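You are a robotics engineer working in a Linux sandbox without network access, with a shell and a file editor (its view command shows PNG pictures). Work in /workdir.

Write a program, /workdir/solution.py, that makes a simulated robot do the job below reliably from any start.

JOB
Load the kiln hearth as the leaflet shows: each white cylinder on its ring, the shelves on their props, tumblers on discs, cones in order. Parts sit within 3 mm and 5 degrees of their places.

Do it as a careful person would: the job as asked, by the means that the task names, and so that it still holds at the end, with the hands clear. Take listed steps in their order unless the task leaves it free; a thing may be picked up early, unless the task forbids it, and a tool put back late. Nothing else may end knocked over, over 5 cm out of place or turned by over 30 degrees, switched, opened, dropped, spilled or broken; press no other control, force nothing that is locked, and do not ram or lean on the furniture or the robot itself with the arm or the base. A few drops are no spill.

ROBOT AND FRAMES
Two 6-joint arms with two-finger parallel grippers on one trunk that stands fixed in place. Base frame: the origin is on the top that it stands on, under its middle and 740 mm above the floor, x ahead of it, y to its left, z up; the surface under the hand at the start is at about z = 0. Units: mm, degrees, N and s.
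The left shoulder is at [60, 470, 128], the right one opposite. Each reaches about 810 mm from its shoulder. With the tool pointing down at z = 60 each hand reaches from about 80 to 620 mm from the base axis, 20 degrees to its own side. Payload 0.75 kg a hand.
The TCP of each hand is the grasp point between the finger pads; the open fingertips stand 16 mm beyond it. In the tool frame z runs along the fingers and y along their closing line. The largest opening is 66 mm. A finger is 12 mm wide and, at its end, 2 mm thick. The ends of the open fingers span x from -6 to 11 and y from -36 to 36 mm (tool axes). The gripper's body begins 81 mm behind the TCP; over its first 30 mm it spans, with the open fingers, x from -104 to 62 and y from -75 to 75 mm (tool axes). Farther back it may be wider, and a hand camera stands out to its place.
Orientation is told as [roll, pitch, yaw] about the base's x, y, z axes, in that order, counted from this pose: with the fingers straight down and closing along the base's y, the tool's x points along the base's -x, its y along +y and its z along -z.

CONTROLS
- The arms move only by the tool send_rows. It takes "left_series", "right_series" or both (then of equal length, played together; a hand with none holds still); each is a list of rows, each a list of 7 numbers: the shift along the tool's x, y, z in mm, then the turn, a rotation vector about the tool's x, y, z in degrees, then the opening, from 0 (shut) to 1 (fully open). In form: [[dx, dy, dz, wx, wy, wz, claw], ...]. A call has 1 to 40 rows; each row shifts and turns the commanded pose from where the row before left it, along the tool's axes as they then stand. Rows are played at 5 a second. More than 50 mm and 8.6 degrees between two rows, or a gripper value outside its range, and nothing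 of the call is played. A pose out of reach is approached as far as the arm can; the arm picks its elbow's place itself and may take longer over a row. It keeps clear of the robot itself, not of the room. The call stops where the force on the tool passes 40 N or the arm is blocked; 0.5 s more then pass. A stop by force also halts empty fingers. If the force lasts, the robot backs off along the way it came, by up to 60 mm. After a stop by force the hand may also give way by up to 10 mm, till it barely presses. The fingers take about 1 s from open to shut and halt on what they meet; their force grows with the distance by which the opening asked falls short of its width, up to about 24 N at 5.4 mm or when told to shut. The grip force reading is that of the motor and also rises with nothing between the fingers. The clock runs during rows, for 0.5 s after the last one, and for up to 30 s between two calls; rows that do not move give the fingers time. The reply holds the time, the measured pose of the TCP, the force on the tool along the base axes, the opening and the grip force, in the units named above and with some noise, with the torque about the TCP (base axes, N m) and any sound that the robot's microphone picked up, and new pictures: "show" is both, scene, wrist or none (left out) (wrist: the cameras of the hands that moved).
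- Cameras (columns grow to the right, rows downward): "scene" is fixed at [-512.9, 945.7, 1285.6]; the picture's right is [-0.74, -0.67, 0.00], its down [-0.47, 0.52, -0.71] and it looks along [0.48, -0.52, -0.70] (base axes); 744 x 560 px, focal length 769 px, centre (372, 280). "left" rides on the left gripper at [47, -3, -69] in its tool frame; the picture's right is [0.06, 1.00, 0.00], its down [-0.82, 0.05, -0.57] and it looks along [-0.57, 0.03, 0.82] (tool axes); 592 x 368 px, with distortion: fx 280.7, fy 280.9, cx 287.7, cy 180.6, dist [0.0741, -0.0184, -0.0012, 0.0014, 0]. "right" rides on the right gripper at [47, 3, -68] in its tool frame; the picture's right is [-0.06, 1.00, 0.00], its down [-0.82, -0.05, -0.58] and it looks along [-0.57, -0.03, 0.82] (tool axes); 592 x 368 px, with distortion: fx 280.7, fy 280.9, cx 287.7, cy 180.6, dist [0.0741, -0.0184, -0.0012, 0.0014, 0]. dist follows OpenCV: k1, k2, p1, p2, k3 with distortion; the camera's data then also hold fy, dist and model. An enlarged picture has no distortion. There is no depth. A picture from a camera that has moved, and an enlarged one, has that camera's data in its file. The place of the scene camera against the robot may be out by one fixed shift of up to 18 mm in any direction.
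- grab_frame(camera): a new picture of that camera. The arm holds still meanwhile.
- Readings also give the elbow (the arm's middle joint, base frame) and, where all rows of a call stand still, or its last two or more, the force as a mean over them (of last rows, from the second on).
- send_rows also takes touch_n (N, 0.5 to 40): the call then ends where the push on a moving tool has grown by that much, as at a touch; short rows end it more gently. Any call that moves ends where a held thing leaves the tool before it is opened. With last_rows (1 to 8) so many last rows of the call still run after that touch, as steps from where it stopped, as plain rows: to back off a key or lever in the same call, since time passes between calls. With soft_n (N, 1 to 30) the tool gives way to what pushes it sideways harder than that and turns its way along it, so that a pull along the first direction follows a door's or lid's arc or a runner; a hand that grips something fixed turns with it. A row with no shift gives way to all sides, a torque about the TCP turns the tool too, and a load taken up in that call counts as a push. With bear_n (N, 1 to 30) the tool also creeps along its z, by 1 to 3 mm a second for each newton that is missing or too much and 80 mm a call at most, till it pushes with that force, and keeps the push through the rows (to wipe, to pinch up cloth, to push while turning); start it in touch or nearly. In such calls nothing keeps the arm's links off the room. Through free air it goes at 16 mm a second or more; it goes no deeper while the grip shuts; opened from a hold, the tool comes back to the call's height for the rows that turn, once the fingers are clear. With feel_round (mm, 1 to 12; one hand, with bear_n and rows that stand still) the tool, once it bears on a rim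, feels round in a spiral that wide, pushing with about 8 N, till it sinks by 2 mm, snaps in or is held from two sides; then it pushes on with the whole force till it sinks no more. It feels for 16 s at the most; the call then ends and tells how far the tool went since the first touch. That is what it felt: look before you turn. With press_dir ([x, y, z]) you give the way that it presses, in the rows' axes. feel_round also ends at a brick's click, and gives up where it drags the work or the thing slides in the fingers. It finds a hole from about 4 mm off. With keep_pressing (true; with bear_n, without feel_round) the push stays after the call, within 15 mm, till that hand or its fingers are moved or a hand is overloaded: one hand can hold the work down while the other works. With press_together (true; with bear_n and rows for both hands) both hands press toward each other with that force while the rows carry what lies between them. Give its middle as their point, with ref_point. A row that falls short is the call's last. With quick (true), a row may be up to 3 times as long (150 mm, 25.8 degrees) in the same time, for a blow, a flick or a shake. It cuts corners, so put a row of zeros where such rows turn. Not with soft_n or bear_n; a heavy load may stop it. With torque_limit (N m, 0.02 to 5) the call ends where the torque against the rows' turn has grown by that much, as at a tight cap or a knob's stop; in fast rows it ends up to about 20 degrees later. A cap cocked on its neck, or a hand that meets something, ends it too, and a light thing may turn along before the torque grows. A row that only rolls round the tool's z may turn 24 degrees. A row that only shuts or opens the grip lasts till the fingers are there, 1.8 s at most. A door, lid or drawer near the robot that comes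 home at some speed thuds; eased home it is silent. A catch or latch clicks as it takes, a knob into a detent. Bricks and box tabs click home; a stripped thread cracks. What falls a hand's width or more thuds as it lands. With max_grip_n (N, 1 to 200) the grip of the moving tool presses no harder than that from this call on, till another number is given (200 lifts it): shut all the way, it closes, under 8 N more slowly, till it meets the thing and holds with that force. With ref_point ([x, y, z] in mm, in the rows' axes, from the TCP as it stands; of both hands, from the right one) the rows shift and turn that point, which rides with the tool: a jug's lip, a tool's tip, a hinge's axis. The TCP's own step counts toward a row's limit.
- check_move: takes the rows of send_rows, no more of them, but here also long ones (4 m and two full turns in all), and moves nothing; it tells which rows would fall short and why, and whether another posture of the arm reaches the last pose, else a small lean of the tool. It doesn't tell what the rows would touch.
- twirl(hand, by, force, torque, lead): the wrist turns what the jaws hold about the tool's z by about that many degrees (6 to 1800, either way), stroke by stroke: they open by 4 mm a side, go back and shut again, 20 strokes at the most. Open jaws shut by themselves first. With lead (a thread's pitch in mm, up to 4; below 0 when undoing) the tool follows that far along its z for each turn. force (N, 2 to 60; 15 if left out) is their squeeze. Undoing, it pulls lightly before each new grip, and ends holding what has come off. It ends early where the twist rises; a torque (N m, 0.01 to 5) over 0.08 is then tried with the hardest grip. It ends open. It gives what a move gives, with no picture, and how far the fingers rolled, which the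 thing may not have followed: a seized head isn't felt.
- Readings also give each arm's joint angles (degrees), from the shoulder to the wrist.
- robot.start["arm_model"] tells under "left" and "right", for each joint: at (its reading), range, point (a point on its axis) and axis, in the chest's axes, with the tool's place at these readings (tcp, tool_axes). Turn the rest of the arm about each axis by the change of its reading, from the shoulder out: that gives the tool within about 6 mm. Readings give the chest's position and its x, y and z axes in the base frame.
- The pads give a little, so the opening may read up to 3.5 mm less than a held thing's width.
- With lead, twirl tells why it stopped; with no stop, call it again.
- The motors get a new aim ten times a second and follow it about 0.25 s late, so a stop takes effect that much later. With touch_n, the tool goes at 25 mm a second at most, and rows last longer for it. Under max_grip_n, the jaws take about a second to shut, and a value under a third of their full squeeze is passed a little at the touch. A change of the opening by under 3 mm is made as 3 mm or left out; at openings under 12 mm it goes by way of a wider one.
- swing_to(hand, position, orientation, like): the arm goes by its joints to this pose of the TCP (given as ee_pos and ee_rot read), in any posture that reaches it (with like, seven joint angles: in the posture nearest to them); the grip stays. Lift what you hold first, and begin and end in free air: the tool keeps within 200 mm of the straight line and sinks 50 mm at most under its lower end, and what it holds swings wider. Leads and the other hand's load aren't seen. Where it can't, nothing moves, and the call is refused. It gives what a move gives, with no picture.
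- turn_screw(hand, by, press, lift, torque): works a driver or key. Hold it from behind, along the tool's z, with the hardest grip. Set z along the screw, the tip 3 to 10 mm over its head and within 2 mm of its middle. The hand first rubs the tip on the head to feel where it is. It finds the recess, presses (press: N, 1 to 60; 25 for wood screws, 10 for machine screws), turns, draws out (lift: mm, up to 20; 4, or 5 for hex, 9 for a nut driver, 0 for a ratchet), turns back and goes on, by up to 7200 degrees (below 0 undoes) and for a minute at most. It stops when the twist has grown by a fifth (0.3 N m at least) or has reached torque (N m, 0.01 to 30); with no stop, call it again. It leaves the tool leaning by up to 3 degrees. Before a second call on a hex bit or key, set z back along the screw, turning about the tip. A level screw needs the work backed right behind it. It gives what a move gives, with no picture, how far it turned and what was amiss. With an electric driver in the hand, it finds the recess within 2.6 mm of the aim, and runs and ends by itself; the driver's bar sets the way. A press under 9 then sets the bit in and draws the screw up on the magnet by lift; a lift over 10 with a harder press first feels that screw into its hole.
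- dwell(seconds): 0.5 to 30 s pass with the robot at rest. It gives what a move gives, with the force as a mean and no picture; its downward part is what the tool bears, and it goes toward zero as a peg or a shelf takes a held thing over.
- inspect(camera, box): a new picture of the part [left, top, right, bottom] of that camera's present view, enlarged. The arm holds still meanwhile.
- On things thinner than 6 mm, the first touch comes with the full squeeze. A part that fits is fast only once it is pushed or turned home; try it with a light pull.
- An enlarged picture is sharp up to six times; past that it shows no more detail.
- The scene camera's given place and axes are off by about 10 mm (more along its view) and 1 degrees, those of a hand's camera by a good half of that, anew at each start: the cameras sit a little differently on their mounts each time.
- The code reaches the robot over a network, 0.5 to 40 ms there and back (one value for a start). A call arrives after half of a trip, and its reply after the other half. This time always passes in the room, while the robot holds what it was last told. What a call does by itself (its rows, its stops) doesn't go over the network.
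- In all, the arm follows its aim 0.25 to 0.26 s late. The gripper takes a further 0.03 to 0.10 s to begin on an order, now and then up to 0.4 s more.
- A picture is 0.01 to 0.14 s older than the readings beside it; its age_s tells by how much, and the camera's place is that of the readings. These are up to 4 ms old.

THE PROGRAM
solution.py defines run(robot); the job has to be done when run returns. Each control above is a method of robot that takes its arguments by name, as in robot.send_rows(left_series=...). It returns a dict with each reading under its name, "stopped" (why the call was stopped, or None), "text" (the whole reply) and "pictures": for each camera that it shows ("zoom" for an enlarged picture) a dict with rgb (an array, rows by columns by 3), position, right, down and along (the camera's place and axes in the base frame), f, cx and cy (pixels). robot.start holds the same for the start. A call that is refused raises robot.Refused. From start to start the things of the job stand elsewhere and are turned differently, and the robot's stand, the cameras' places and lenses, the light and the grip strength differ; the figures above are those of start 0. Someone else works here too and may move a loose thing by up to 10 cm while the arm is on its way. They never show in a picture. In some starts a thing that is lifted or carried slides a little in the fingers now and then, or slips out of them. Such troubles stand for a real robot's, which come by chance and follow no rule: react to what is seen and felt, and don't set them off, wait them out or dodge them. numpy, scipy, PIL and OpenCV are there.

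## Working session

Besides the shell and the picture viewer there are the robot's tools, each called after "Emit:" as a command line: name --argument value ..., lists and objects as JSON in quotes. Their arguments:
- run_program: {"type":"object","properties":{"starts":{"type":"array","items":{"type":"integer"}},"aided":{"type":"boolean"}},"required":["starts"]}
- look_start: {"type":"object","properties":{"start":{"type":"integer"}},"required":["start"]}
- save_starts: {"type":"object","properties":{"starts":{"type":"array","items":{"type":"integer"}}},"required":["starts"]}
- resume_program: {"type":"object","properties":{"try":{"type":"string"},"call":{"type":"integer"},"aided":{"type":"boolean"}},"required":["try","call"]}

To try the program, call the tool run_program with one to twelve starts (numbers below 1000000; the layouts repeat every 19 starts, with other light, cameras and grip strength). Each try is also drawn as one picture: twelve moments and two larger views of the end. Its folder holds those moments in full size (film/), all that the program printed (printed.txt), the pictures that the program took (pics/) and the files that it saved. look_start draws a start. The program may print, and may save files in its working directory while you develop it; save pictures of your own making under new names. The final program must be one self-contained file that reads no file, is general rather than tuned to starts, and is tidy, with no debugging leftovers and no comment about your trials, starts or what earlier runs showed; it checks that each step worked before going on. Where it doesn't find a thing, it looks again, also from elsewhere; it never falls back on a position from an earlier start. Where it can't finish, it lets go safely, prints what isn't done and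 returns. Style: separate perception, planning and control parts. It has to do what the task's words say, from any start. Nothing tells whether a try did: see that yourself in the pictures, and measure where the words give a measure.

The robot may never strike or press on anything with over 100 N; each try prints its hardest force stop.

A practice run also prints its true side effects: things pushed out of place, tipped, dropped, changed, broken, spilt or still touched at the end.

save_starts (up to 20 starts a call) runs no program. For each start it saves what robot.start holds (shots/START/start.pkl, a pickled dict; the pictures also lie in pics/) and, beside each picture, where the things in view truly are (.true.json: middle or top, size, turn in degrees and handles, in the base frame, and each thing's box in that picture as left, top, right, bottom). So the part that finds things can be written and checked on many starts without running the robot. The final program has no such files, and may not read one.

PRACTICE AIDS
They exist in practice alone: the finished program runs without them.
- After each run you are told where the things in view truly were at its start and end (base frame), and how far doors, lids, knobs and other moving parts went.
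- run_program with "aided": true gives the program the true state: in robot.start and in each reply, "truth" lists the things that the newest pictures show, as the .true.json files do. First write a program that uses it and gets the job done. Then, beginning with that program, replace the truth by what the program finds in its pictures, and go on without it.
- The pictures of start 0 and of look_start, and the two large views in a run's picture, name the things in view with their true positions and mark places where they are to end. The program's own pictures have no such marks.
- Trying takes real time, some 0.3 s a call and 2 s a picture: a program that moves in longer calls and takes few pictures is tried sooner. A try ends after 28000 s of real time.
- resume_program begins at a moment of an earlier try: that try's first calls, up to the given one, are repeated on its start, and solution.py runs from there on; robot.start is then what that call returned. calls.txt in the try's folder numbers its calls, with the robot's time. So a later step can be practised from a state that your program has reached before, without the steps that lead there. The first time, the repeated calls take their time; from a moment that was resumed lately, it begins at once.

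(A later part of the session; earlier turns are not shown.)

View /workdir/pics/all0.png

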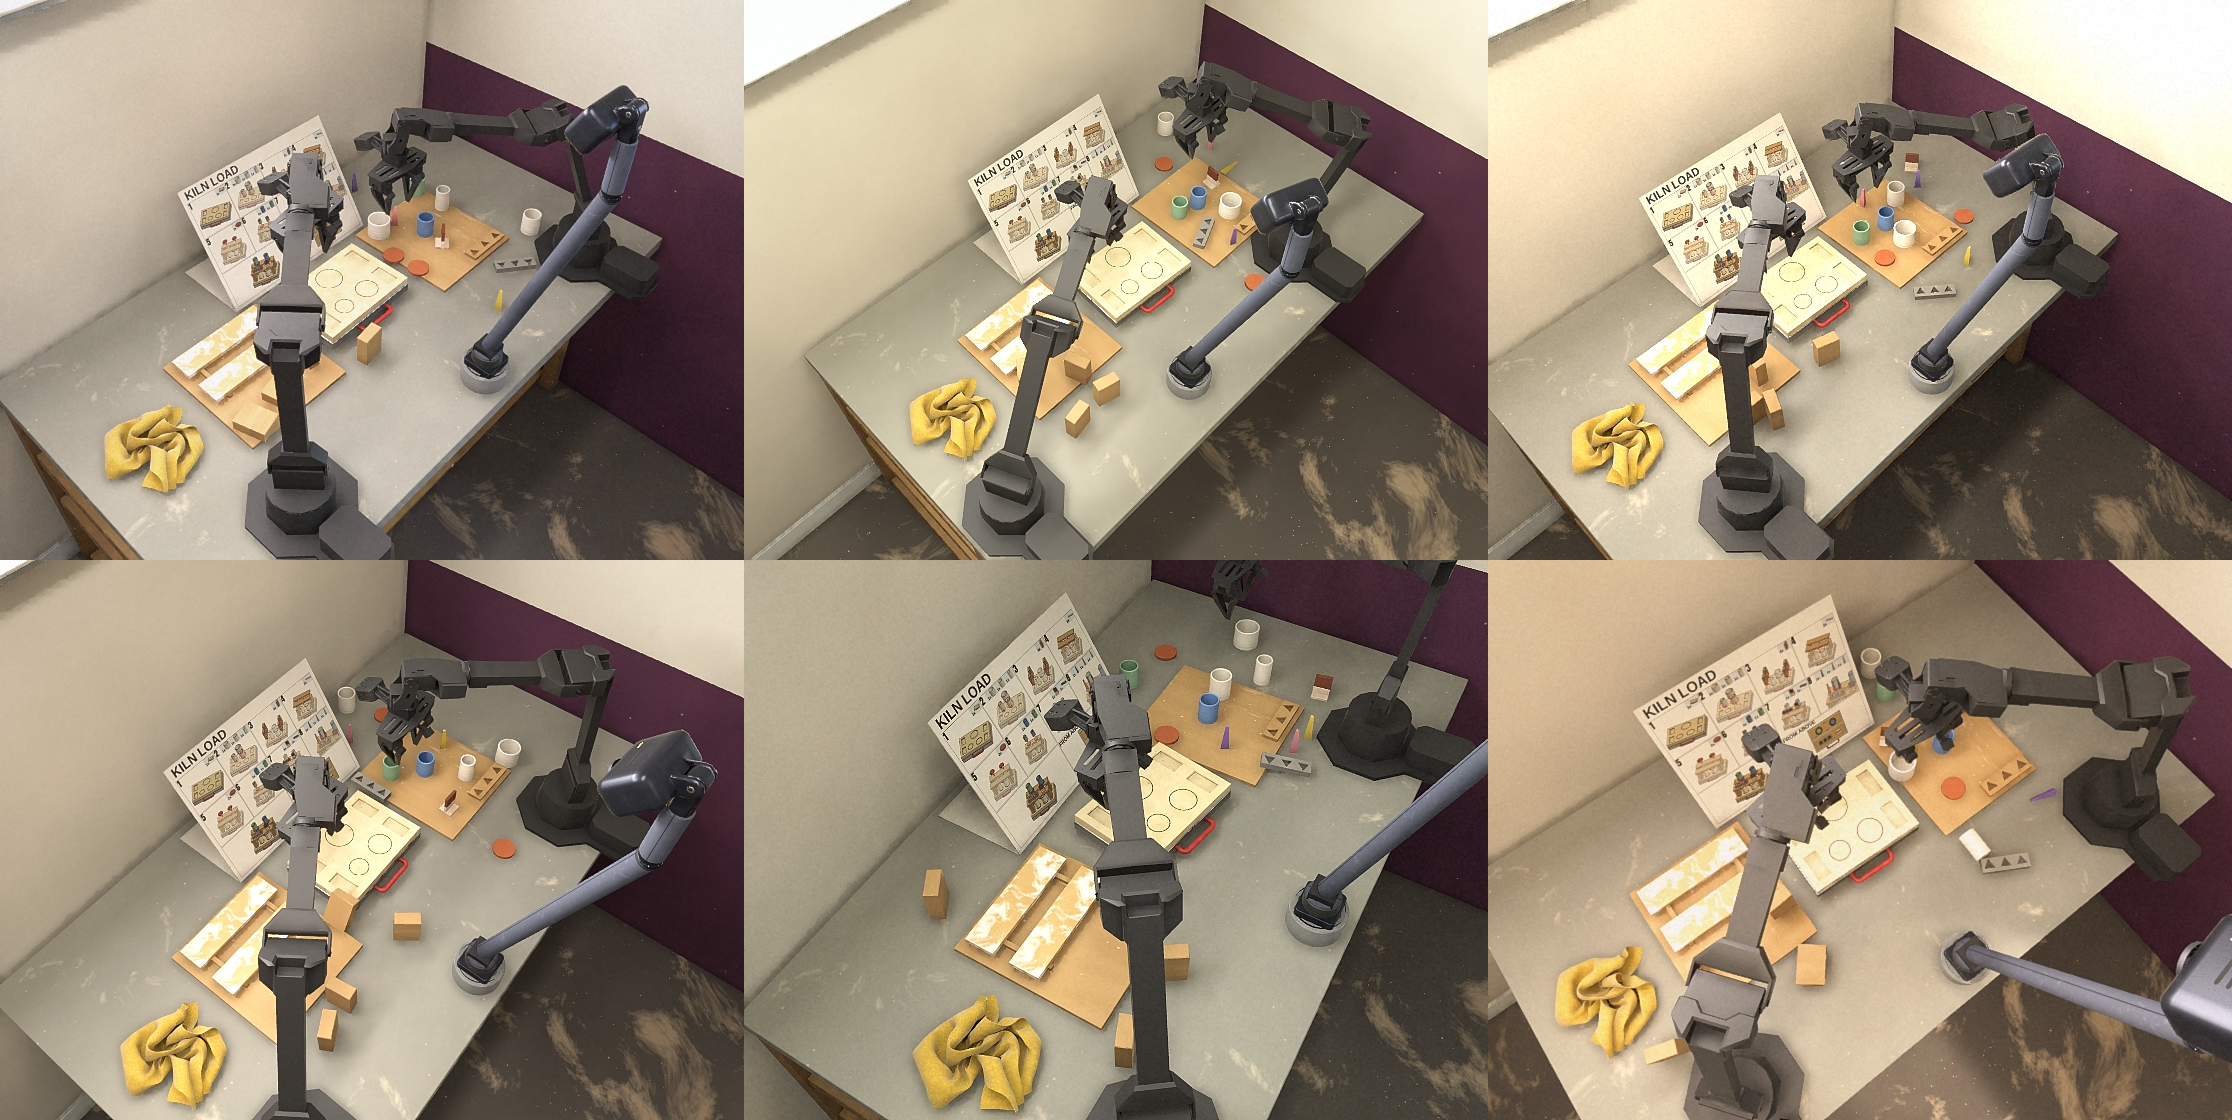

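View /workdir/pics/all1.png

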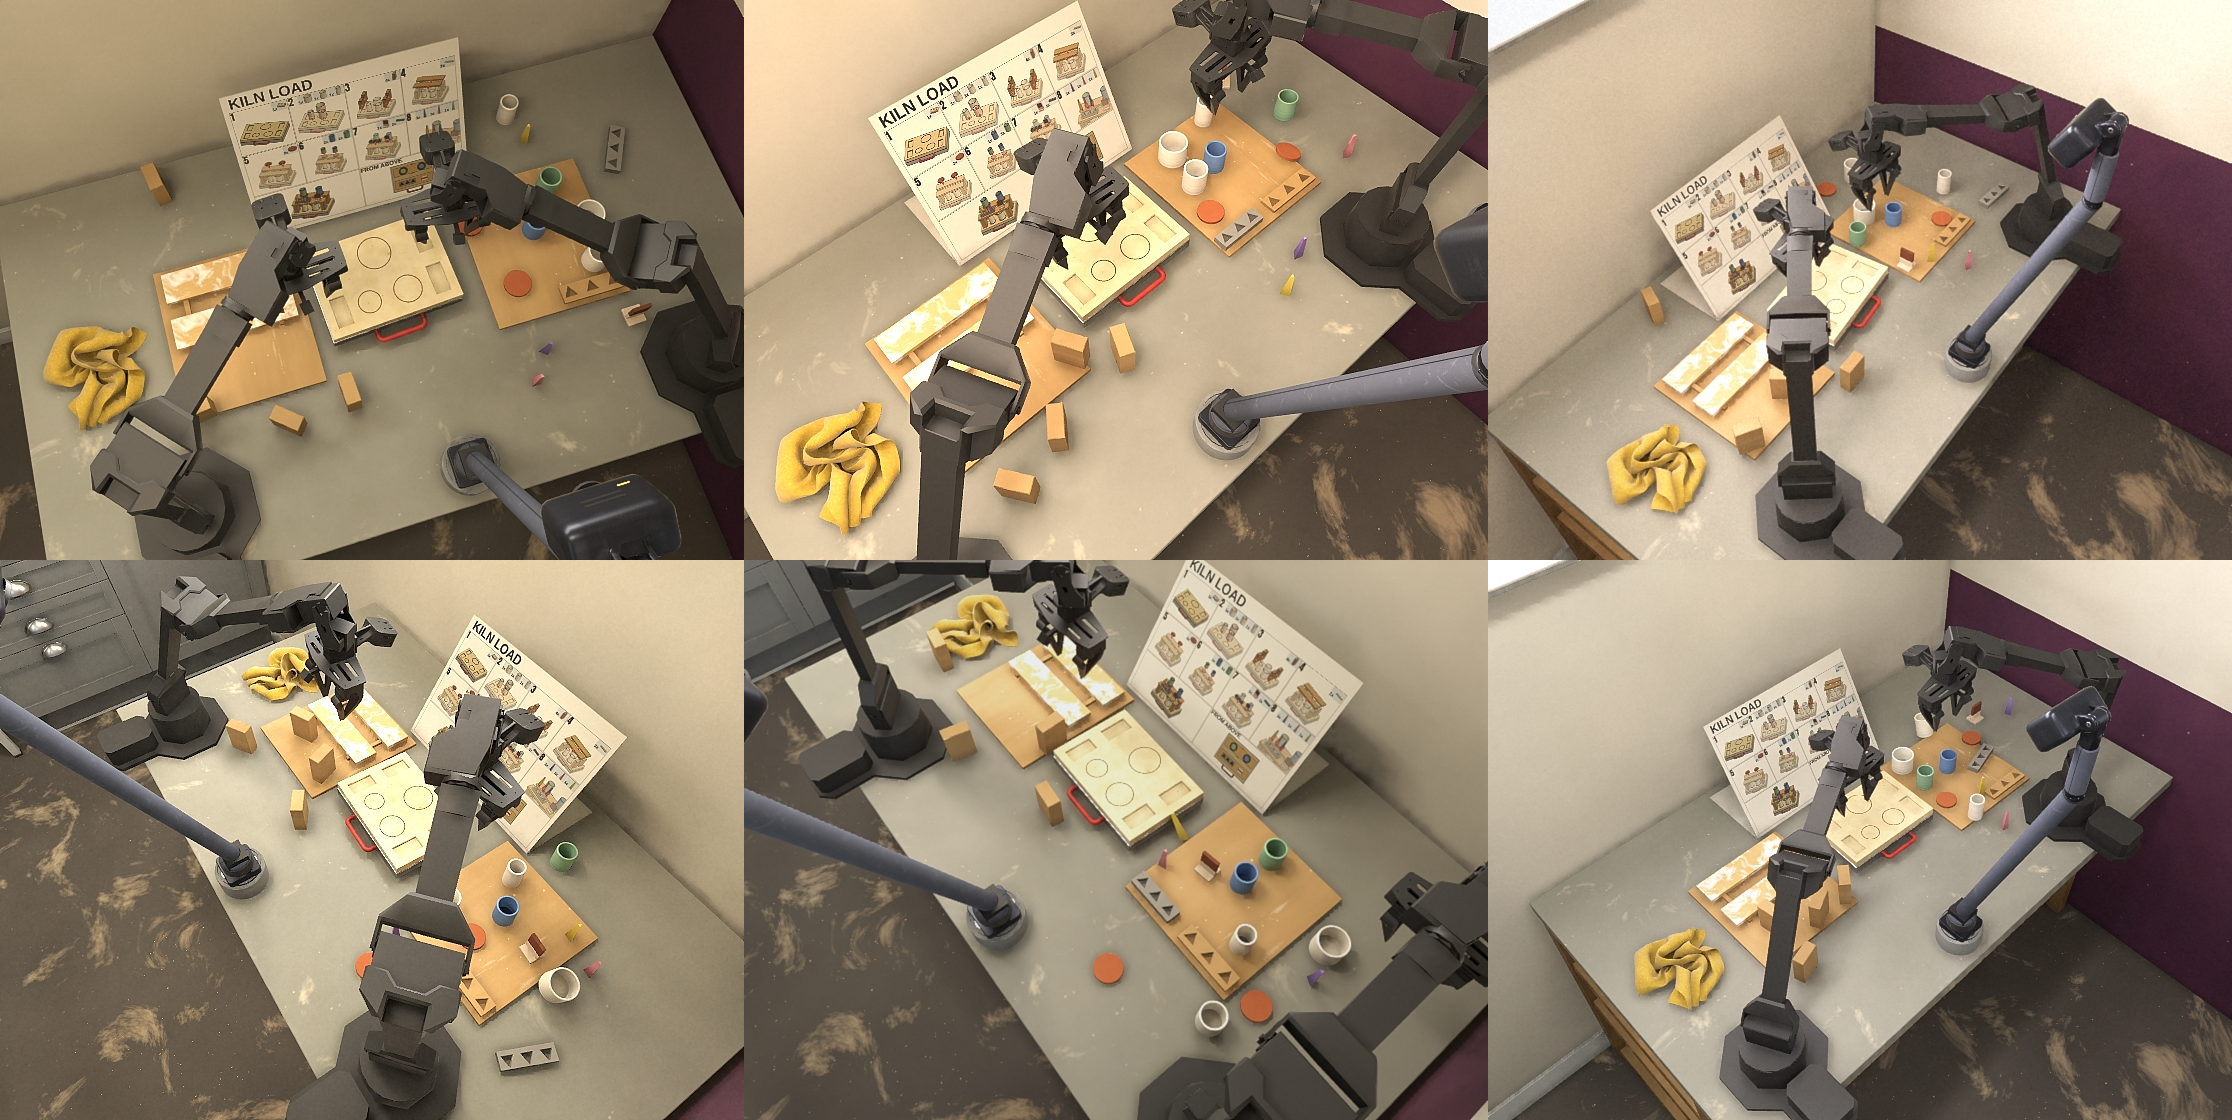

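View /workdir/pics/all2.png

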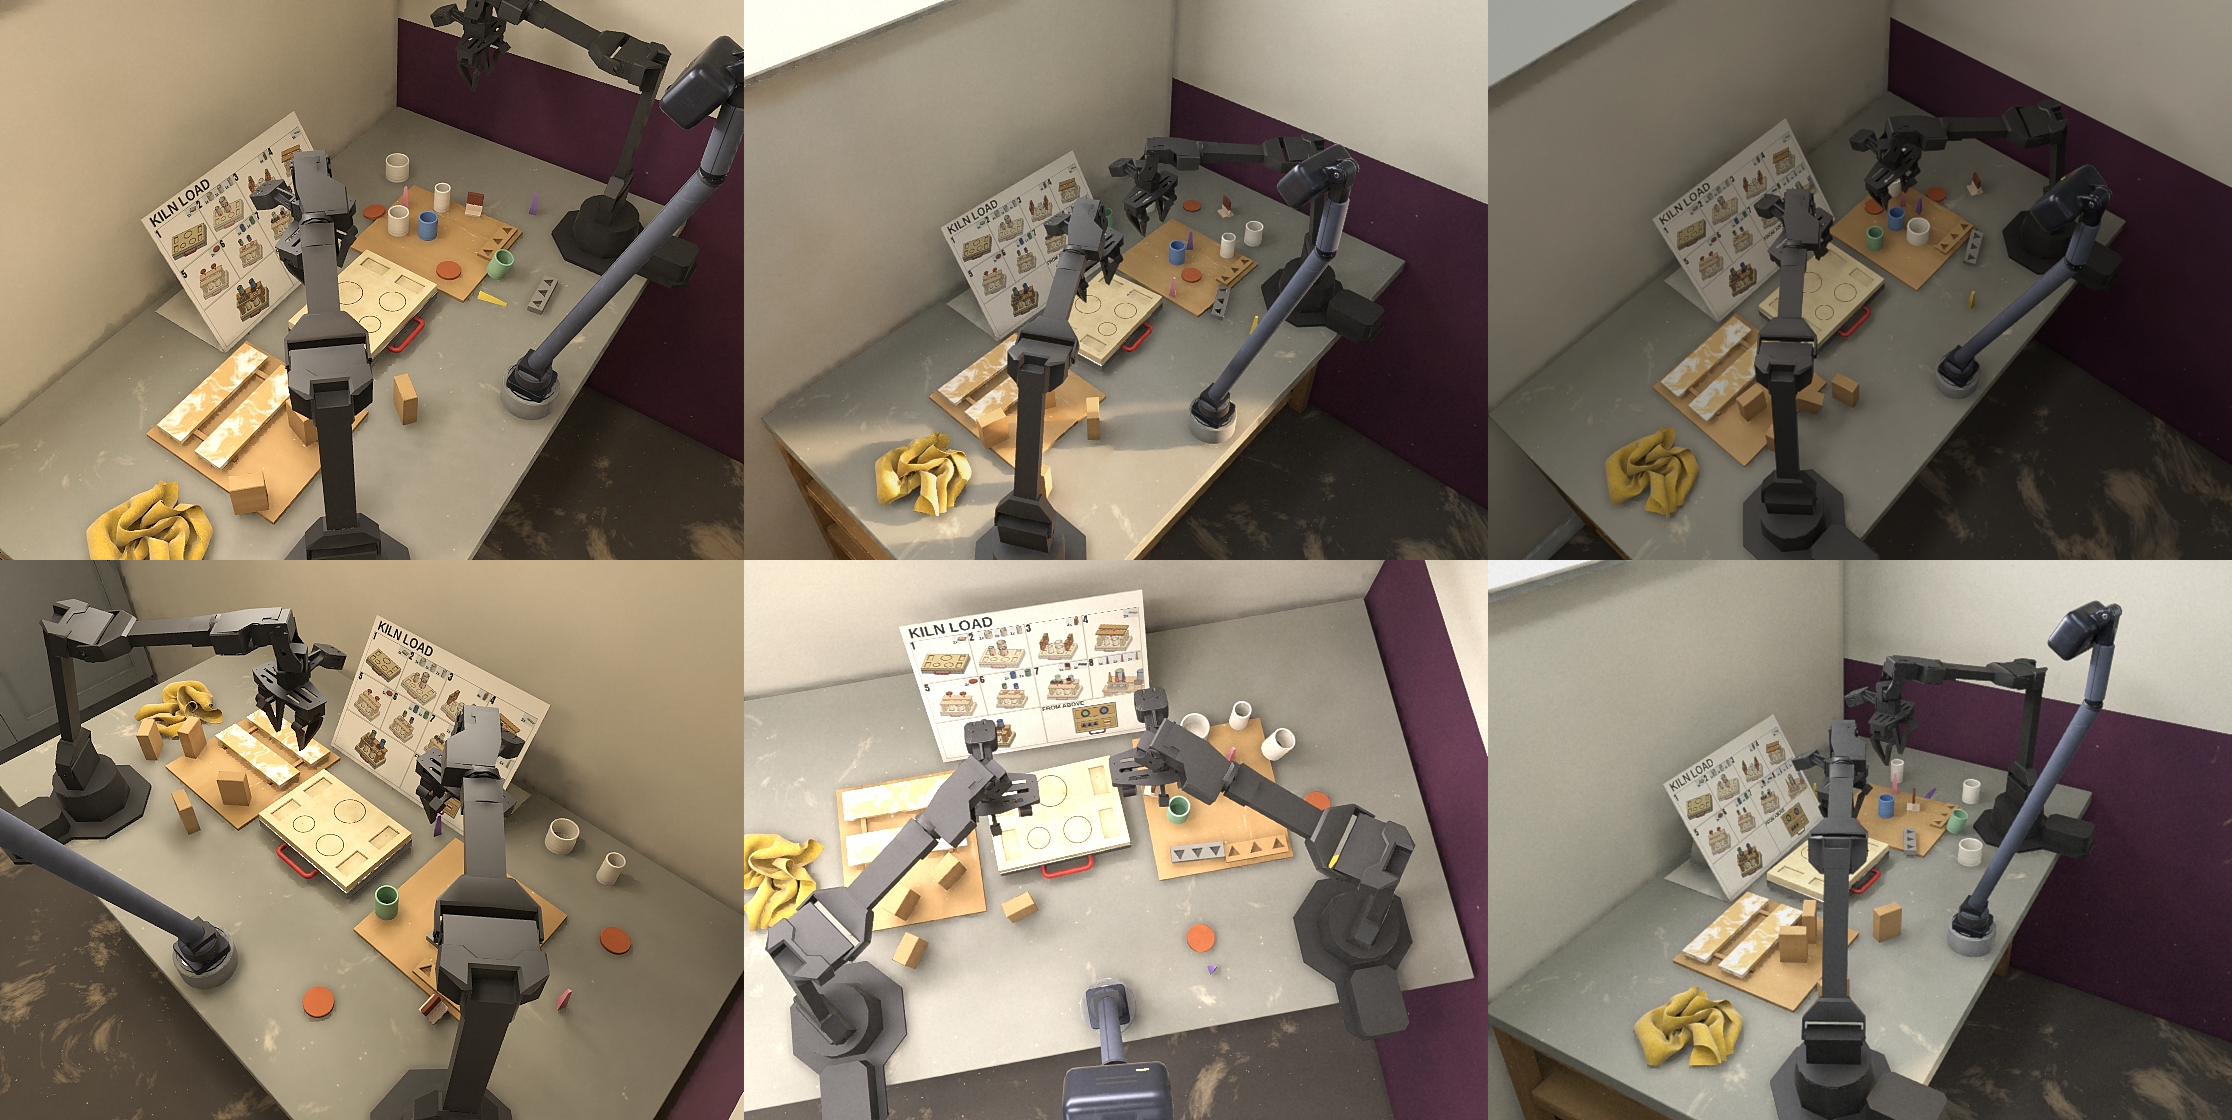

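```bash
cd /workdir; tail -n +101 layouts.txt | sed -e 's/\.0//g' -e 's/porcelain //' | awk '{print}' | sed -E 's/\] \[[0-9]+, [0-9]+, [0-9]+\] /] /'
```

```text
   wide cylinder [390, -154, 33] 0 0 [9, 57] 
   witness cone [411, -207, 39] 145 0 [9, 69] 
== 6 [ -66.1  184.6 1395.4] [294.5, 196.7, 279.2] [350.2, -53.5, 227.4] [-0.1, 0.1, 128]
   cone plaque [500, -482, 7] -28 0 [0, 14] 
   dipped tumbler [382, -262, 35] -90 0 [9, 61] 
   dipped tumbler [459, -318, 35] -92 0 [9, 61] 
   firing disc [288, -196, 13] -90 0 [9, 17] 
   firing disc [429, -150, 13] -43 0 [9, 17] 
   kiln hearth [354, 44, 23] -87 0 [0, 46] 
   kiln shelf [372, 325, 22] -90 0 [17, 27] 
   kiln shelf [462, 325, 22] -90 0 [17, 27] 
   medium cylinder [290, -350, 36] -3 0 [9, 63] 
   narrow cylinder [634, -299, 30] 93 0 [0, 60] 
   shelf prop [160, 278, 38] 140 0 [0, 75] 
   shelf prop [177, 163, 38] -87 0 [0, 75] 
   shelf prop [220, 424, 47] -172 0 [9, 84] 
   shelf prop [670, 405, 38] 99 0 [0, 75] 
   wide cylinder [368, -363, 33] -122 0 [9, 57] 
   witness cone [574, -313, 30] 2 0 [0, 60] 
== 7 [-104.5  325.5  992.9] [289, 26.8, 227.8] [360.7, -334.2, 230.1] [-0.1, -0.1, 128]
   cone plaque [242, -287, 16] -90 0 [9, 23] 
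   dipped tumbler [382, -362, 35] -90 0 [9, 61] 
   dipped tumbler [386, -578, 26] -178 0 [0, 52] 
   firing disc [305, -277, 13] -90 0 [9, 17] 
   firing disc [306, -499, 12] -76 19 [-2, 26] 
   kiln hearth [355, -70, 23] -90 0 [0, 46] 
   kiln shelf [372, 225, 22] -90 0 [17, 27] 
   kiln shelf [462, 225, 22] -90 0 [17, 27] 
   medium cylinder [372, -298, 36] 89 0 [9, 63] 
   narrow cylinder [479, -431, 39] -69 0 [9, 69] 
   shelf prop [136, 301, 38] -54 0 [0, 75] 
   shelf prop [166, 202, 38] 55 0 [0, 75] 
   shelf prop [198, 40, 38] -113 0 [0, 75] 
   shelf prop [250, 106, 47] -59 0 [9, 84] 
   wide cylinder [451, -316, 33] -160 0 [9, 57] 
   witness cone [101, -260, 30] -148 0 [0, 60] 
== 8 [-391.   932.  1394.4] [319.7, 153, 228.7] [336.2, -112.7, 227.9] [0.1, -0, 127.9]
   cone plaque [227, -508, 7] -95 0 [0, 14] 
   dipped tumbler [382, -262, 35] -90 0 [9, 61] 
   dipped tumbler [413, -152, 35] 58 0 [9, 61] 
   firing disc [287, -343, 13] -56 0 [9, 17] 
   firing disc [600, -263, 4] 39 0 [0, 8] 
   kiln hearth [340, 35, 23] -83 0 [0, 46] 
   kiln shelf [372, 325, 22] -90 0 [17, 27] 
   kiln shelf [462, 325, 22] -90 0 [17, 27] 
   medium cylinder [574, -344, 27] 8 0 [0, 54] 
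   narrow cylinder [350, -451, 30] -74 0 [0, 60] 
   shelf prop [174, 188, 38] -178 0 [0, 75] 
   shelf prop [241, 437, 47] -30 0 [9, 84] 
   shelf prop [265, 302, 47] 127 0 [9, 84] 
   shelf prop [646, 315, 38] -113 0 [0, 75] 
   wide cylinder [450, -230, 33] 83 0 [9, 57] 
   witness cone [227, -207, 39] 91 0 [9, 69] 
== 9 [ -27.1 -579.9  947.4] [283, 66, 280.4] [325.1, -263.8, 297.5] [-0.3, 0.1, 128.1]
   cone plaque [250, -579, 7] 156 0 [0, 14] 
   dipped tumbler [382, -362, 35] -90 0 [9, 61] 
   dipped tumbler [563, -334, 26] -41 0 [0, 52] 
   firing disc [113, -300, 4] -39 0 [0, 8] 
   firing disc [305, -362, 13] -90 0 [9, 17] 
   kiln hearth [338, -56, 23] -93 0 [0, 46] 
   kiln shelf [372, 225, 22] -90 0 [17, 27] 
   kiln shelf [462, 225, 22] -90 0 [17, 27] 
   medium cylinder [301, -288, 36] 24 0 [9, 63] 
   narrow cylinder [447, -311, 39] -59 0 [9, 69] 
   shelf prop [157, 323, 38] 31 0 [0, 75] 
   shelf prop [169, 61, 38] -34 0 [0, 75] 
   shelf prop [272, 137, 47] -69 0 [9, 84] 
   shelf prop [296, 266, 47] -155 0 [9, 84] 
   wide cylinder [370, -521, 29] 91 11 [0, 57] 
   witness cone [459, -461, 39] 24 0 [9, 69] 
== 10 [ -69.9 -428.5  985.8] [345.9, 235.5, 229.5] [396, -469.9, 225.1] [-0, -0.2, 128.1]
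   cone plaque [242, -137, 16] -90 0 [9, 23] 
   dipped tumbler [382, -212, 35] -90 0 [9, 61] 
   dipped tumbler [456, -211, 35] -26 0 [9, 61] 
   firing disc [99, -184, 4] 47 0 [0, 8] 
   firing disc [252, -385, 4] -86 0 [0, 8] 
   kiln hearth [343, 90, 23] -92 0 [0, 46] 
   kiln shelf [372, 375, 22] -90 0 [17, 27] 
   kiln shelf [462, 375, 22] -90 0 [17, 27] 
   medium cylinder [174, -356, 27] 143 0 [0, 54] 
   narrow cylinder [300, -294, 39] -6 0 [9, 69] 
   shelf prop [142, 357, 38] 80 0 [0, 75] 
   shelf prop [200, 126, 38] 173 0 [0, 75] 
   shelf prop [239, 598, 38] -9 0 [0, 75] 
   shelf prop [296, 253, 47] -86 0 [9, 84] 
   wide cylinder [414, -390, 24] -5 0 [0, 48] 
   witness cone [367, -59, 27] -176 42 [0, 55] 
== 11 [-507.   781.  1412.6] [289, 26.6, 227.8] [274.3, -224.6, 323.6] [0.1, -0, 127.9]
   cone plaque [319, -451, 16] 106 0 [9, 23] 
   dipped tumbler [358, -363, 35] -91 0 [9, 61] 
   dipped tumbler [360, -278, 35] -91 0 [9, 61] 
   firing disc [283, -276, 13] -91 0 [9, 17] 
   firing disc [389, -495, 13] -174 0 [9, 17] 
   kiln hearth [345, -85, 23] -92 0 [0, 46] 
   kiln shelf [372, 225, 22] -90 0 [17, 27] 
   kiln shelf [462, 225, 22] -90 0 [17, 27] 
   medium cylinder [500, -426, 32] -171 15 [-1, 64] 
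   narrow cylinder [201, -290, 39] -112 0 [9, 69] 
   shelf prop [165, 296, 38] -163 0 [0, 75] 
   shelf prop [241, 189, 47] 28 0 [9, 84] 
   shelf prop [249, 106, 47] -128 0 [9, 84] 
   shelf prop [291, 279, 47] -81 0 [9, 84] 
   wide cylinder [443, -282, 33] -91 0 [9, 57] 
   witness cone [242, -356, 39] -97 0 [9, 69] 
== 12 [-258.   835.2 1115.9] [304.4, 181.4, 298.6] [397.1, -469.5, 294.2] [0, 0.1, 127.9]
   cone plaque [92, -244, 7] -83 0 [0, 14] 
   dipped tumbler [196, -249, 30] 104 17 [-2, 63] 
   dipped tumbler [382, -262, 35] -90 0 [9, 61] 
   firing disc [283, -189, 13] -9 0 [9, 17] 
   firing disc [524, -260, 9] -96 12 [-1, 19] 
   kiln hearth [341, 12, 23] -91 0 [0, 46] 
   kiln shelf [372, 325, 22] -90 0 [17, 27] 
   kiln shelf [462, 325, 22] -90 0 [17, 27] 
   medium cylinder [443, -238, 36] 168 0 [9, 63] 
   narrow cylinder [405, -358, 39] -171 0 [9, 69] 
   shelf prop [165, 154, 38] 52 0 [0, 75] 
   shelf prop [263, 452, 47] -45 0 [9, 84] 
   shelf prop [281, 296, 47] 73 0 [9, 84] 
   wide cylinder [562, -410, 24] 110 0 [0, 48] 
   witness cone [170, -175, 2] 103 93 [-11, 16] 
   witness cone [475, -315, 39] -159 0 [9, 69] 
== 13 [-497.9  872.1 1317. ] [282.5, 67, 270.4] [356.1, -219.6, 229.8] [0, 0.2, 128]
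   cone plaque [200, -306, 13] -65 10 [0, 27] 
   dipped tumbler [382, -362, 35] -90 0 [9, 61] 
   dipped tumbler [625, -351, 26] -3 0 [0, 52] 
   firing disc [315, -338, 13] 81 0 [9, 17] 
   firing disc [501, -583, 4] -155 0 [0, 8] 
   kiln hearth [357, -67, 23] -84 0 [0, 46] 
   kiln shelf [372, 225, 22] -90 0 [17, 27] 
   kiln shelf [462, 225, 22] -90 0 [17, 27] 
   medium cylinder [283, -568, 27] -97 0 [0, 54] 
   narrow cylinder [298, -469, 39] 37 0 [9, 69] 
   shelf prop [163, 355, 38] 111 0 [0, 75] 
   shelf prop [178, 176, 38] -135 0 [0, 75] 
   shelf prop [300, 207, 47] -30 0 [9, 84] 
   shelf prop [309, 335, 47] -15 0 [9, 84] 
   wide cylinder [601, -494, 24] -56 0 [0, 48] 
   witness cone [84, -278, 30] -49 0 [0, 60] 
== 14 [-366.6  779.9 1524.4] [334.2, 118.2, 264.6] [317.1, -157.7, 253.4] [0, -0.2, 127.9]
   cone plaque [185, -328, 12] 114 8 [0, 24] 
   dipped tumbler [382, -262, 35] -90 0 [9, 61] 
   dipped tumbler [382, -177, 35] -90 0 [9, 61] 
   firing disc [369, -421, 4] 74 0 [0, 8] 
   firing disc [463, -274, 13] 86 0 [9, 17] 
   kiln hearth [354, 37, 23] -90 0 [0, 46] 
   kiln shelf [372, 325, 22] -90 0 [17, 27] 
   kiln shelf [462, 325, 22] -90 0 [17, 27] 
   medium cylinder [465, -350, 36] -90 0 [9, 63] 
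   shelf prop [159, 196, 38] 100 0 [0, 75] 
   shelf prop [183, 375, 38] -77 0 [0, 75] 
   shelf prop [200, 269, 44] 116 16 [0, 88] 
   shelf prop [290, 351, 47] 174 0 [9, 84] 
   wide cylinder [314, -266, 33] -77 0 [9, 57] 
   witness cone [88, -187, 30] 152 0 [0, 60] 
   witness cone [410, -329, 39] 115 0 [9, 69] 
== 15 [-128.  -529.4  894.2] [331.3, 125.5, 228.3] [362.3, -209.4, 229.1] [0.1, 0, 128]
   cone plaque [303, -292, 16] -90 0 [9, 23] 
   dipped tumbler [283, -152, 35] 57 0 [9, 61] 
   dipped tumbler [382, -262, 35] -90 0 [9, 61] 
   firing disc [81, -189, 4] 58 0 [0, 8] 
   firing disc [521, -482, 4] 0 0 [0, 8] 
   kiln hearth [325, 43, 23] -90 0 [0, 46] 
   kiln shelf [372, 325, 22] -90 0 [17, 27] 
   kiln shelf [462, 325, 22] -90 0 [17, 27] 
   medium cylinder [421, -337, 36] 114 0 [9, 63] 
   narrow cylinder [633, -401, 30] 141 0 [0, 60] 
   shelf prop [159, 281, 38] -17 0 [0, 75] 
   shelf prop [227, 517, 38] -48 0 [0, 75] 
   shelf prop [262, 255, 47] 39 0 [9, 84] 
   shelf prop [293, 446, 47] -63 0 [9, 84] 
   wide cylinder [641, -291, 24] 166 0 [0, 48] 
   witness cone [346, -389, 39] 58 0 [9, 69] 
== 16 [ -65.2   -6.1 1435.9] [331, 126, 228.2] [322.3, -147, 263.7] [0.2, 0, 127.8]
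   cone plaque [254, -215, 16] 86 0 [9, 23] 
   dipped tumbler [337, -194, 35] -7 0 [9, 61] 
   dipped tumbler [382, -262, 35] -90 0 [9, 61] 
   firing disc [94, -190, 4] 135 0 [0, 8] 
   firing disc [309, -464, 4] 116 0 [0, 8] 
   kiln hearth [356, 36, 23] -87 0 [0, 46] 
   kiln shelf [372, 325, 22] -90 0 [17, 27] 
   kiln shelf [462, 325, 22] -90 0 [17, 27] 
   medium cylinder [434, -411, 32] -85 18 [-1, 66] 
   narrow cylinder [503, -350, 39] -57 0 [9, 69] 
   shelf prop [161, 336, 38] 56 0 [0, 75] 
   shelf prop [205, 129, 38] 17 0 [0, 75] 
   shelf prop [251, 340, 47] 52 0 [9, 84] 
   shelf prop [293, 250, 47] -142 0 [9, 84] 
   wide cylinder [490, -256, 33] 48 0 [9, 57] 
   witness cone [191, -466, 30] -169 0 [0, 60] 
== 17 [-371.1 1205.1 1060.4] [289.5, 21.1, 227.7] [293.2, -198.7, 285.2] [-0.2, 0.2, 127.9]
   cone plaque [268, -266, 16] 116 0 [9, 23] 
   dipped tumbler [192, -389, 30] 172 14 [-1, 61] 
   dipped tumbler [382, -362, 35] -90 0 [9, 61] 
   firing disc [440, -272, 13] -155 0 [9, 17] 
   kiln hearth [367, -66, 23] -93 0 [0, 46] 
   kiln shelf [372, 225, 22] -90 0 [17, 27] 
   kiln shelf [462, 225, 22] -90 0 [17, 27] 
   medium cylinder [220, -557, 27] 178 0 [0, 54] 
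   narrow cylinder [447, -560, 30] -48 0 [0, 60] 
   shelf prop [155, 307, 38] 151 0 [0, 75] 
   shelf prop [163, 69, 38] -32 0 [0, 75] 
   shelf prop [291, 233, 47] 117 0 [9, 84] 
   shelf prop [300, 156, 47] 27 0 [9, 84] 
   wide cylinder [114, -281, 24] 116 0 [0, 48] 
   witness cone [413, -482, 39] -177 0 [9, 69] 
   witness cone [586, -333, 30] -45 0 [0, 60] 
== 18 [-851.1 1063.4 1097.6] [331.6, 125.3, 228.2] [311.2, -170, 266.2] [0, -0, 127.8]
   cone plaque [360, -477, 7] 118 0 [0, 14] 
   dipped tumbler [382, -262, 35] -90 0 [9, 61] 
   dipped tumbler [464, -259, 35] 118 0 [9, 61] 
   firing disc [76, -253, 4] -136 0 [0, 8] 
   firing disc [263, -415, 9] -165 12 [-1, 19] 
   kiln hearth [361, 38, 23] -88 0 [0, 46] 
   kiln shelf [372, 325, 22] -90 0 [17, 27] 
   kiln shelf [462, 325, 22] -90 0 [17, 27] 
   medium cylinder [254, -141, 36] -117 0 [9, 63] 
   narrow cylinder [178, -205, 30] -2 0 [0, 60] 
   shelf prop [171, 288, 38] -133 0 [0, 75] 
   shelf prop [239, 539, 38] -16 0 [0, 75] 
   shelf prop [278, 210, 47] 117 0 [9, 84] 
   shelf prop [288, 403, 47] 37 0 [9, 84] 
   wide cylinder [469, -156, 33] -18 0 [9, 57] 
   witness cone [507, -461, 30] -139 0 [0, 60] 
```

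```bash
cd /workdir; cat > solution.py <<'EOF'
import numpy as np, pickle, cv2
from scipy.spatial.transform import Rotation as Ro
R0=np.diag([-1.,1,-1])
def rot(rpy): return Ro.from_euler('xyz',rpy,degrees=True).as_matrix()@R0
def rows(p0,Ra,p1,Rb,claw):
    rv=Ro.from_matrix(Ra.T@Rb).as_rotvec()
    n=int(max(1,np.ceil(np.linalg.norm(p1-p0)/30),np.ceil(np.degrees(np.linalg.norm(rv))/6)))
    out=[];R=Ra
    for i in range(n):
        out.append([*(R.T@(p1-p0)/n),*np.degrees(rv/n),claw]); R=R@Ro.from_rotvec(rv/n).as_matrix()
    return [[float(x) for x in r] for r in out]
def run(robot):
    r=robot.start
    print(r.get('truth'))
    def go(h,p,rpy,show='none'):
        nonlocal r
        r=robot.send_rows(**{h+'_series':rows(np.array(r[h+'_ee_pos']),rot(r[h+'_ee_rot']),np.array(p,float),rot(rpy),1.0)},show=show)
        print(r['text'])
    go('left',[250,400,300],[0,0,0])
    go('right',[250,-400,300],[0,0,0],'both')
    print(r.get('truth'))
    for i,box in enumerate([(150,20,420,220),(155,55,285,150),(280,40,410,135),(170,110,300,205),(290,90,420,185)]):
        z=robot.inspect(camera='scene',box=list(box))
        print(z['text'],{k:(v if k!='rgb' else v.shape) for k,v in z['pictures']['zoom'].items()})
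    go('right',[330,-100,300],[0,-25,0],'wrist')
    go('right',[380,40,300],[0,-25,0],'wrist')
    for box in [(150,0,450,185),(150,100,450,285)]:
        z=robot.inspect(camera='right',box=list(box))
        print(z['text'],{k:(v if k!='rgb' else v.shape) for k,v in z['pictures']['zoom'].items()})
EOF
```

```text
(no output)
```

Emit:
run_program --starts '[16]' --aided true

```text
start 16: the program ran to its end; ended at 9 s after 11 calls; force stops 0; side effects: none; picture: runs/003_start16/film.png
truly, at the start (base frame, mm): kiln hearth middle [356.0, 36.0, 23.0], turned -87.0 degrees; shelf prop middle [293.0, 250.0, 47.0], turned -142.0 degrees; shelf prop middle [161.0, 336.0, 38.0], turned 56.0 degrees; shelf prop middle [205.0, 129.0, 38.0], turned 17.0 degrees; shelf prop middle [251.0, 340.0, 47.0], turned 52.0 degrees; narrow porcelain cylinder middle [503.0, -350.0, 39.0], turned -57.0 degrees; medium porcelain cylinder middle [434.0, -411.0, 32.0], turned -85.0 degrees; wide porcelain cylinder middle [490.0, -256.0, 33.0], turned 48.0 degrees; kiln shelf middle [462.0, 325.0, 22.0], turned -90.0 degrees; firing disc middle [94.0, -190.0, 4.0], turned 135.0 degrees; dipped tumbler middle [337.0, -194.0, 35.0], turned -7.0 degrees; kiln shelf middle [372.0, 325.0, 22.0], turned -90.0 degrees; firing disc middle [309.0, -464.0, 4.0], turned 116.0 degrees; dipped tumbler middle [382.0, -262.0, 35.0], turned -90.0 degrees; cone plaque middle [254.0, -215.0, 16.0], turned 86.0 degrees; witness cone middle [191.0, -466.0, 30.0], turned -169.0 degrees
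truly, at the end (base frame, mm): kiln hearth middle [356.0, 36.0, 23.0], turned -87.0 degrees; shelf prop middle [293.0, 250.0, 47.0], turned -142.0 degrees; shelf prop middle [161.0, 336.0, 38.0], turned 56.0 degrees; shelf prop middle [205.0, 129.0, 38.0], turned 17.0 degrees; shelf prop middle [251.0, 340.0, 47.0], turned 52.0 degrees; narrow porcelain cylinder middle [503.0, -350.0, 39.0], turned -57.0 degrees; medium porcelain cylinder middle [434.0, -411.0, 32.0], turned -85.0 degrees; wide porcelain cylinder middle [490.0, -256.0, 33.0], turned 48.0 degrees; kiln shelf middle [462.0, 325.0, 22.0], turned -90.0 degrees; firing disc middle [94.0, -190.0, 4.0], turned 135.0 degrees; dipped tumbler middle [337.0, -194.0, 35.0], turned -7.0 degrees; kiln shelf middle [372.0, 325.0, 22.0], turned -90.0 degrees; firing disc middle [309.0, -464.0, 4.0], turned 116.0 degrees; dipped tumbler middle [382.0, -262.0, 35.0], turned -90.0 degrees; cone plaque middle [254.0, -215.0, 16.0], turned 86.0 degrees; witness cone middle [191.0, -466.0, 30.0], turned -169.0 degrees
y of its own {'position': array([ -65.2,   -6.1, 1435.9]), 'right': array([-0.1658, -0.9862,  0.    ]), 'down': array([-0.96  ,  0.1614, -0.229 ]), 'along': array([ 0.2258, -0.038 , -0.9734]), 'f': 4402.7, 'cx': 469.3, 'cy': 1095.5, 'age_s': 0.076, 'rgb': (560, 744, 3)}
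time_s: 7.8
left_ee_pos: [251.9, 401.4, 298.1]
left_ee_rot: [-0.4, 0.1, 0.3]
left_wrist_force: [5.7, -2.7, 4.0]
left_wrist_torque: [-0.05, -0.22, 0.04]
left_finger_gap: 65.9
left_gripper_force: 0.1
left_joint angles: [19.2, -27.6, 0.0, 102.9, 0.5, 104.8, 19.6]
left_elbow: [-21.9, 498.0, 421.2]
right_ee_pos: [327.7, -101.3, 296.5]
right_ee_rot: [-0.3, -25.2, -0.1]
right_wrist_force: [-6.8, -14.4, -11.1]
right_wrist_torque: [0.31, -0.08, 0.16]
right_finger_gap: 65.9
right_gripper_force: 0.1
right_joint angles: [63.7, 12.0, 0.0, 64.9, -22.6, 91.6, 60.9]
right_elbow: [113.0, -361.9, 408.9]
right joints allow a turn about the tool's z of: [110.0, -230.0]
chest position: [0.2, 0.0, 127.8]
chest axes: [[1.0, 0.0, 0.0], [0.0, 1.0, 0.0], [0.0, 0.0, 1.0]]
time_s: 9.4
left_ee_pos: [251.7, 401.6, 298.2]
left_ee_rot: [-0.4, 0.1, 0.3]
left_wrist_force: [6.1, -4.3, 3.7]
left_wrist_torque: [-0.06, -0.22, 0.05]
left_finger_gap: 65.9
left_gripper_force: 0.1
left_joint angles: [19.2, -27.7, 0.0, 102.9, 0.5, 104.8, 19.6]
left_elbow: [-21.9, 498.0, 421.2]
right_ee_pos: [355.5, -25.5, 302.1]
right_ee_rot: [0.2, -25.5, -0.2]
right_wrist_force: [-0.7, -0.9, 1.6]
right_wrist_torque: [0.19, -0.25, 0.05]
right_finger_gap: 65.9
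right_gripper_force: 0.1
right_joint angles: [64.7, 41.3, 0.0, 14.6, -24.4, 110.7, 53.3]
right_elbow: [163.9, -250.9, 313.9]
right hand out of reach, approached as far as the arm can: row 4 (row 4: the arm is stretched; short by 19.0 mm and 0.0 degrees)
right joints allow a turn about the tool's z of: [120.0, -230.0]
chest position: [0.2, 0.0, 127.8]
chest axes: [[1.0, 0.0, 0.0], [0.0, 1.0, 0.0], [0.0, 0.0, 1.0]]
2.01 times; it has an f, cx and cy of its own {'position': array([284.2, -23. , 343.6]), 'right': array([0.0566, 0.998 , 0.0313]), 'down': array([ 0.4904, -0.0551,  0.8698]), 'along': array([ 0.8697, -0.0338, -0.4924]), 'f': 564.8, 'cx': 273.1, 'cy': 358.6, 'age_s': 0.023, 'rgb': (373, 592, 3)}
2.01 times; it has an f, cx and cy of its own {'position': array([284.2, -23. , 343.5]), 'right': array([0.0562, 0.998 , 0.0307]), 'down': array([ 0.4907, -0.0543,  0.8697]), 'along': array([ 0.8696, -0.0338, -0.4927]), 'f': 564.8, 'cx': 273.1, 'cy': 162.9, 'age_s': 0.043, 'rgb': (373, 592, 3)}
```

```bash
cd /workdir; ls -R runs/003_start16; cat runs/003_start16/calls.txt; python3 - <<'EOF'
import re
t=open('runs/003_start16/printed.txt').read()
for l in t.split('\n'):
    if l.startswith('[') or l.startswith('{'): print(len(l)); print(l[:7000] if len(l)>0 else '')
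EOF
```

```text
runs/003_start16:
calls.txt
film
film.png
pics
printed.txt
solution.py

runs/003_start16/film:
00_0s.png
01_0s.png
02_0s.png
03_5s.png
04_5s.png
05_5s.png
06_5s.png
07_5s.png
08_5s.png
09_9s.png
10_9s.png
11_9s.png

runs/003_start16/pics:
000_left.json
000_left.png
000_right.json
000_right.png
000_scene.json
000_scene.png
002_right.json
002_right.png
002_scene.json
002_scene.png
003_zoom.json
003_zoom.png
004_zoom.json
004_zoom.png
005_zoom.json
005_zoom.png
006_zoom.json
006_zoom.png
007_zoom.json
007_zoom.png
008_right.json
008_right.png
009_right.json
009_right.png
010_zoom.json
010_zoom.png
011_zoom.json
011_zoom.png
1 2.5 s send_rows
2 4.8 s send_rows
3 4.9 s inspect
4 4.9 s inspect
5 5.0 s inspect
6 5.0 s inspect
7 5.0 s inspect
8 7.8 s send_rows
9 9.4 s send_rows
10 9.5 s inspect
11 9.5 s inspect
2239
[{'name': 'kiln hearth', 'centre': [356.0, 36.0, 23.0], 'size': [254.0, 210.0, 46.0], 'yaw': -87.0, 'tilt': 0, 'foot_top_z': [0.0, 46.0]}, {'name': 'shelf prop', 'centre': [293.0, 250.0, 47.0], 'size': [26.0, 54.0, 75.0], 'yaw': -142.0, 'tilt': 0, 'foot_top_z': [9.0, 84.0]}, {'name': 'shelf prop', 'centre': [161.0, 336.0, 38.0], 'size': [26.0, 54.0, 75.0], 'yaw': 56.0, 'tilt': 0, 'foot_top_z': [0.0, 75.0]}, {'name': 'shelf prop', 'centre': [205.0, 129.0, 38.0], 'size': [26.0, 54.0, 75.0], 'yaw': 17.0, 'tilt': 0, 'foot_top_z': [0.0, 75.0]}, {'name': 'shelf prop', 'centre': [251.0, 340.0, 47.0], 'size': [26.0, 54.0, 75.0], 'yaw': 52.0, 'tilt': 0, 'foot_top_z': [9.0, 84.0]}, {'name': 'narrow porcelain cylinder', 'centre': [503.0, -350.0, 39.0], 'size': [36.0, 36.0, 60.0], 'yaw': -57.0, 'tilt': 0, 'foot_top_z': [9.0, 69.0]}, {'name': 'medium porcelain cylinder', 'centre': [434.0, -411.0, 32.0], 'size': [46.0, 46.0, 54.0], 'yaw': -85.0, 'tilt': 18, 'foot_top_z':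 [-1.0, 66.0]}, {'name': 'wide porcelain cylinder', 'centre': [490.0, -256.0, 33.0], 'size': [56.0, 56.0, 48.0], 'yaw': 48.0, 'tilt': 0, 'foot_top_z': [9.0, 57.0]}, {'name': 'kiln shelf', 'centre': [462.0, 325.0, 22.0], 'size': [226.0, 58.0, 10.0], 'yaw': -90.0, 'tilt': 0, 'foot_top_z': [17.0, 27.0]}, {'name': 'firing disc', 'centre': [94.0, -190.0, 4.0], 'size': [52.0, 52.0, 8.0], 'yaw': 135.0, 'tilt': 0, 'foot_top_z': [0.0, 8.0]}, {'name': 'dipped tumbler', 'centre': [337.0, -194.0, 35.0], 'size': [42.0, 42.0, 52.0], 'yaw': -7.0, 'tilt': 0, 'foot_top_z': [9.0, 61.0]}, {'name': 'kiln shelf', 'centre': [372.0, 325.0, 22.0], 'size': [226.0, 58.0, 10.0], 'yaw': -90.0, 'tilt': 0, 'foot_top_z': [17.0, 27.0]}, {'name': 'firing disc', 'centre': [309.0, -464.0, 4.0], 'size': [52.0, 52.0, 8.0], 'yaw': 116.0, 'tilt': 0, 'foot_top_z': [0.0, 8.0]}, {'name': 'dipped tumbler', 'centre': [382.0, -262.0, 35.0], 'size': [42.0, 42.0, 52.0], 'yaw': -90.0, 'tilt': 0, 'foot_top_z': [9.0, 61.0]}, {'name': 'cone plaque', 'centre': [254.0, -215.0, 16.0], 'size': [100.0, 30.0, 14.0], 'yaw': 86.0, 'tilt': 0, 'foot_top_z': [9.0, 23.0]}, {'name': 'witness cone', 'centre': [191.0, -466.0, 30.0], 'size': [18.0, 16.0, 60.0], 'yaw': -169.0, 'tilt': 0, 'foot_top_z': [0.0, 60.0]}]
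2239
[{'name': 'kiln hearth', 'centre': [356.0, 36.0, 23.0], 'size': [254.0, 210.0, 46.0], 'yaw': -87.0, 'tilt': 0, 'foot_top_z': [0.0, 46.0]}, {'name': 'shelf prop', 'centre': [293.0, 250.0, 47.0], 'size': [26.0, 54.0, 75.0], 'yaw': -142.0, 'tilt': 0, 'foot_top_z': [9.0, 84.0]}, {'name': 'shelf prop', 'centre': [161.0, 336.0, 38.0], 'size': [26.0, 54.0, 75.0], 'yaw': 56.0, 'tilt': 0, 'foot_top_z': [0.0, 75.0]}, {'name': 'shelf prop', 'centre': [205.0, 129.0, 38.0], 'size': [26.0, 54.0, 75.0], 'yaw': 17.0, 'tilt': 0, 'foot_top_z': [0.0, 75.0]}, {'name': 'shelf prop', 'centre': [251.0, 340.0, 47.0], 'size': [26.0, 54.0, 75.0], 'yaw': 52.0, 'tilt': 0, 'foot_top_z': [9.0, 84.0]}, {'name': 'narrow porcelain cylinder', 'centre': [503.0, -350.0, 39.0], 'size': [36.0, 36.0, 60.0], 'yaw': -57.0, 'tilt': 0, 'foot_top_z': [9.0, 69.0]}, {'name': 'medium porcelain cylinder', 'centre': [434.0, -411.0, 32.0], 'size': [46.0, 46.0, 54.0], 'yaw': -85.0, 'tilt': 18, 'foot_top_z': [-1.0, 66.0]}, {'name': 'wide porcelain cylinder', 'centre': [490.0, -256.0, 33.0], 'size': [56.0, 56.0, 48.0], 'yaw': 48.0, 'tilt': 0, 'foot_top_z': [9.0, 57.0]}, {'name': 'kiln shelf', 'centre': [462.0, 325.0, 22.0], 'size': [226.0, 58.0, 10.0], 'yaw': -90.0, 'tilt': 0, 'foot_top_z': [17.0, 27.0]}, {'name': 'firing disc', 'centre': [94.0, -190.0, 4.0], 'size': [52.0, 52.0, 8.0], 'yaw': 135.0, 'tilt': 0, 'foot_top_z': [0.0, 8.0]}, {'name': 'dipped tumbler', 'centre': [337.0, -194.0, 35.0], 'size': [42.0, 42.0, 52.0], 'yaw': -7.0, 'tilt': 0, 'foot_top_z': [9.0, 61.0]}, {'name': 'kiln shelf', 'centre': [372.0, 325.0, 22.0], 'size': [226.0, 58.0, 10.0], 'yaw': -90.0, 'tilt': 0, 'foot_top_z': [17.0, 27.0]}, {'name': 'firing disc', 'centre': [309.0, -464.0, 4.0], 'size': [52.0, 52.0, 8.0], 'yaw': 116.0, 'tilt': 0, 'foot_top_z':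 [0.0, 8.0]}, {'name': 'dipped tumbler', 'centre': [382.0, -262.0, 35.0], 'size': [42.0, 42.0, 52.0], 'yaw': -90.0, 'tilt': 0, 'foot_top_z': [9.0, 61.0]}, {'name': 'cone plaque', 'centre': [254.0, -215.0, 16.0], 'size': [100.0, 30.0, 14.0], 'yaw': 86.0, 'tilt': 0, 'foot_top_z': [9.0, 23.0]}, {'name': 'witness cone', 'centre': [191.0, -466.0, 30.0], 'size': [18.0, 16.0, 60.0], 'yaw': -169.0, 'tilt': 0, 'foot_top_z': [0.0, 60.0]}]
```

View /workdir/runs/003_start16/film.png

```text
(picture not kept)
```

```bash
cd /workdir; python3 -c "
import cv2,numpy as np
a=[cv2.imread(f'runs/003_start16/pics/00{i}_zoom.png') for i in (4,5,6,7)]
print([x.shape for x in a])
a=[cv2.resize(x,(1000,750),interpolation=cv2.INTER_CUBIC) for x in a]
cv2.imwrite('pics/leaf.png',np.vstack([np.hstack(a[:2]),np.hstack(a[2:])]))
"
```

```text
[(560, 744, 3), (560, 744, 3), (560, 744, 3), (560, 744, 3)]
```

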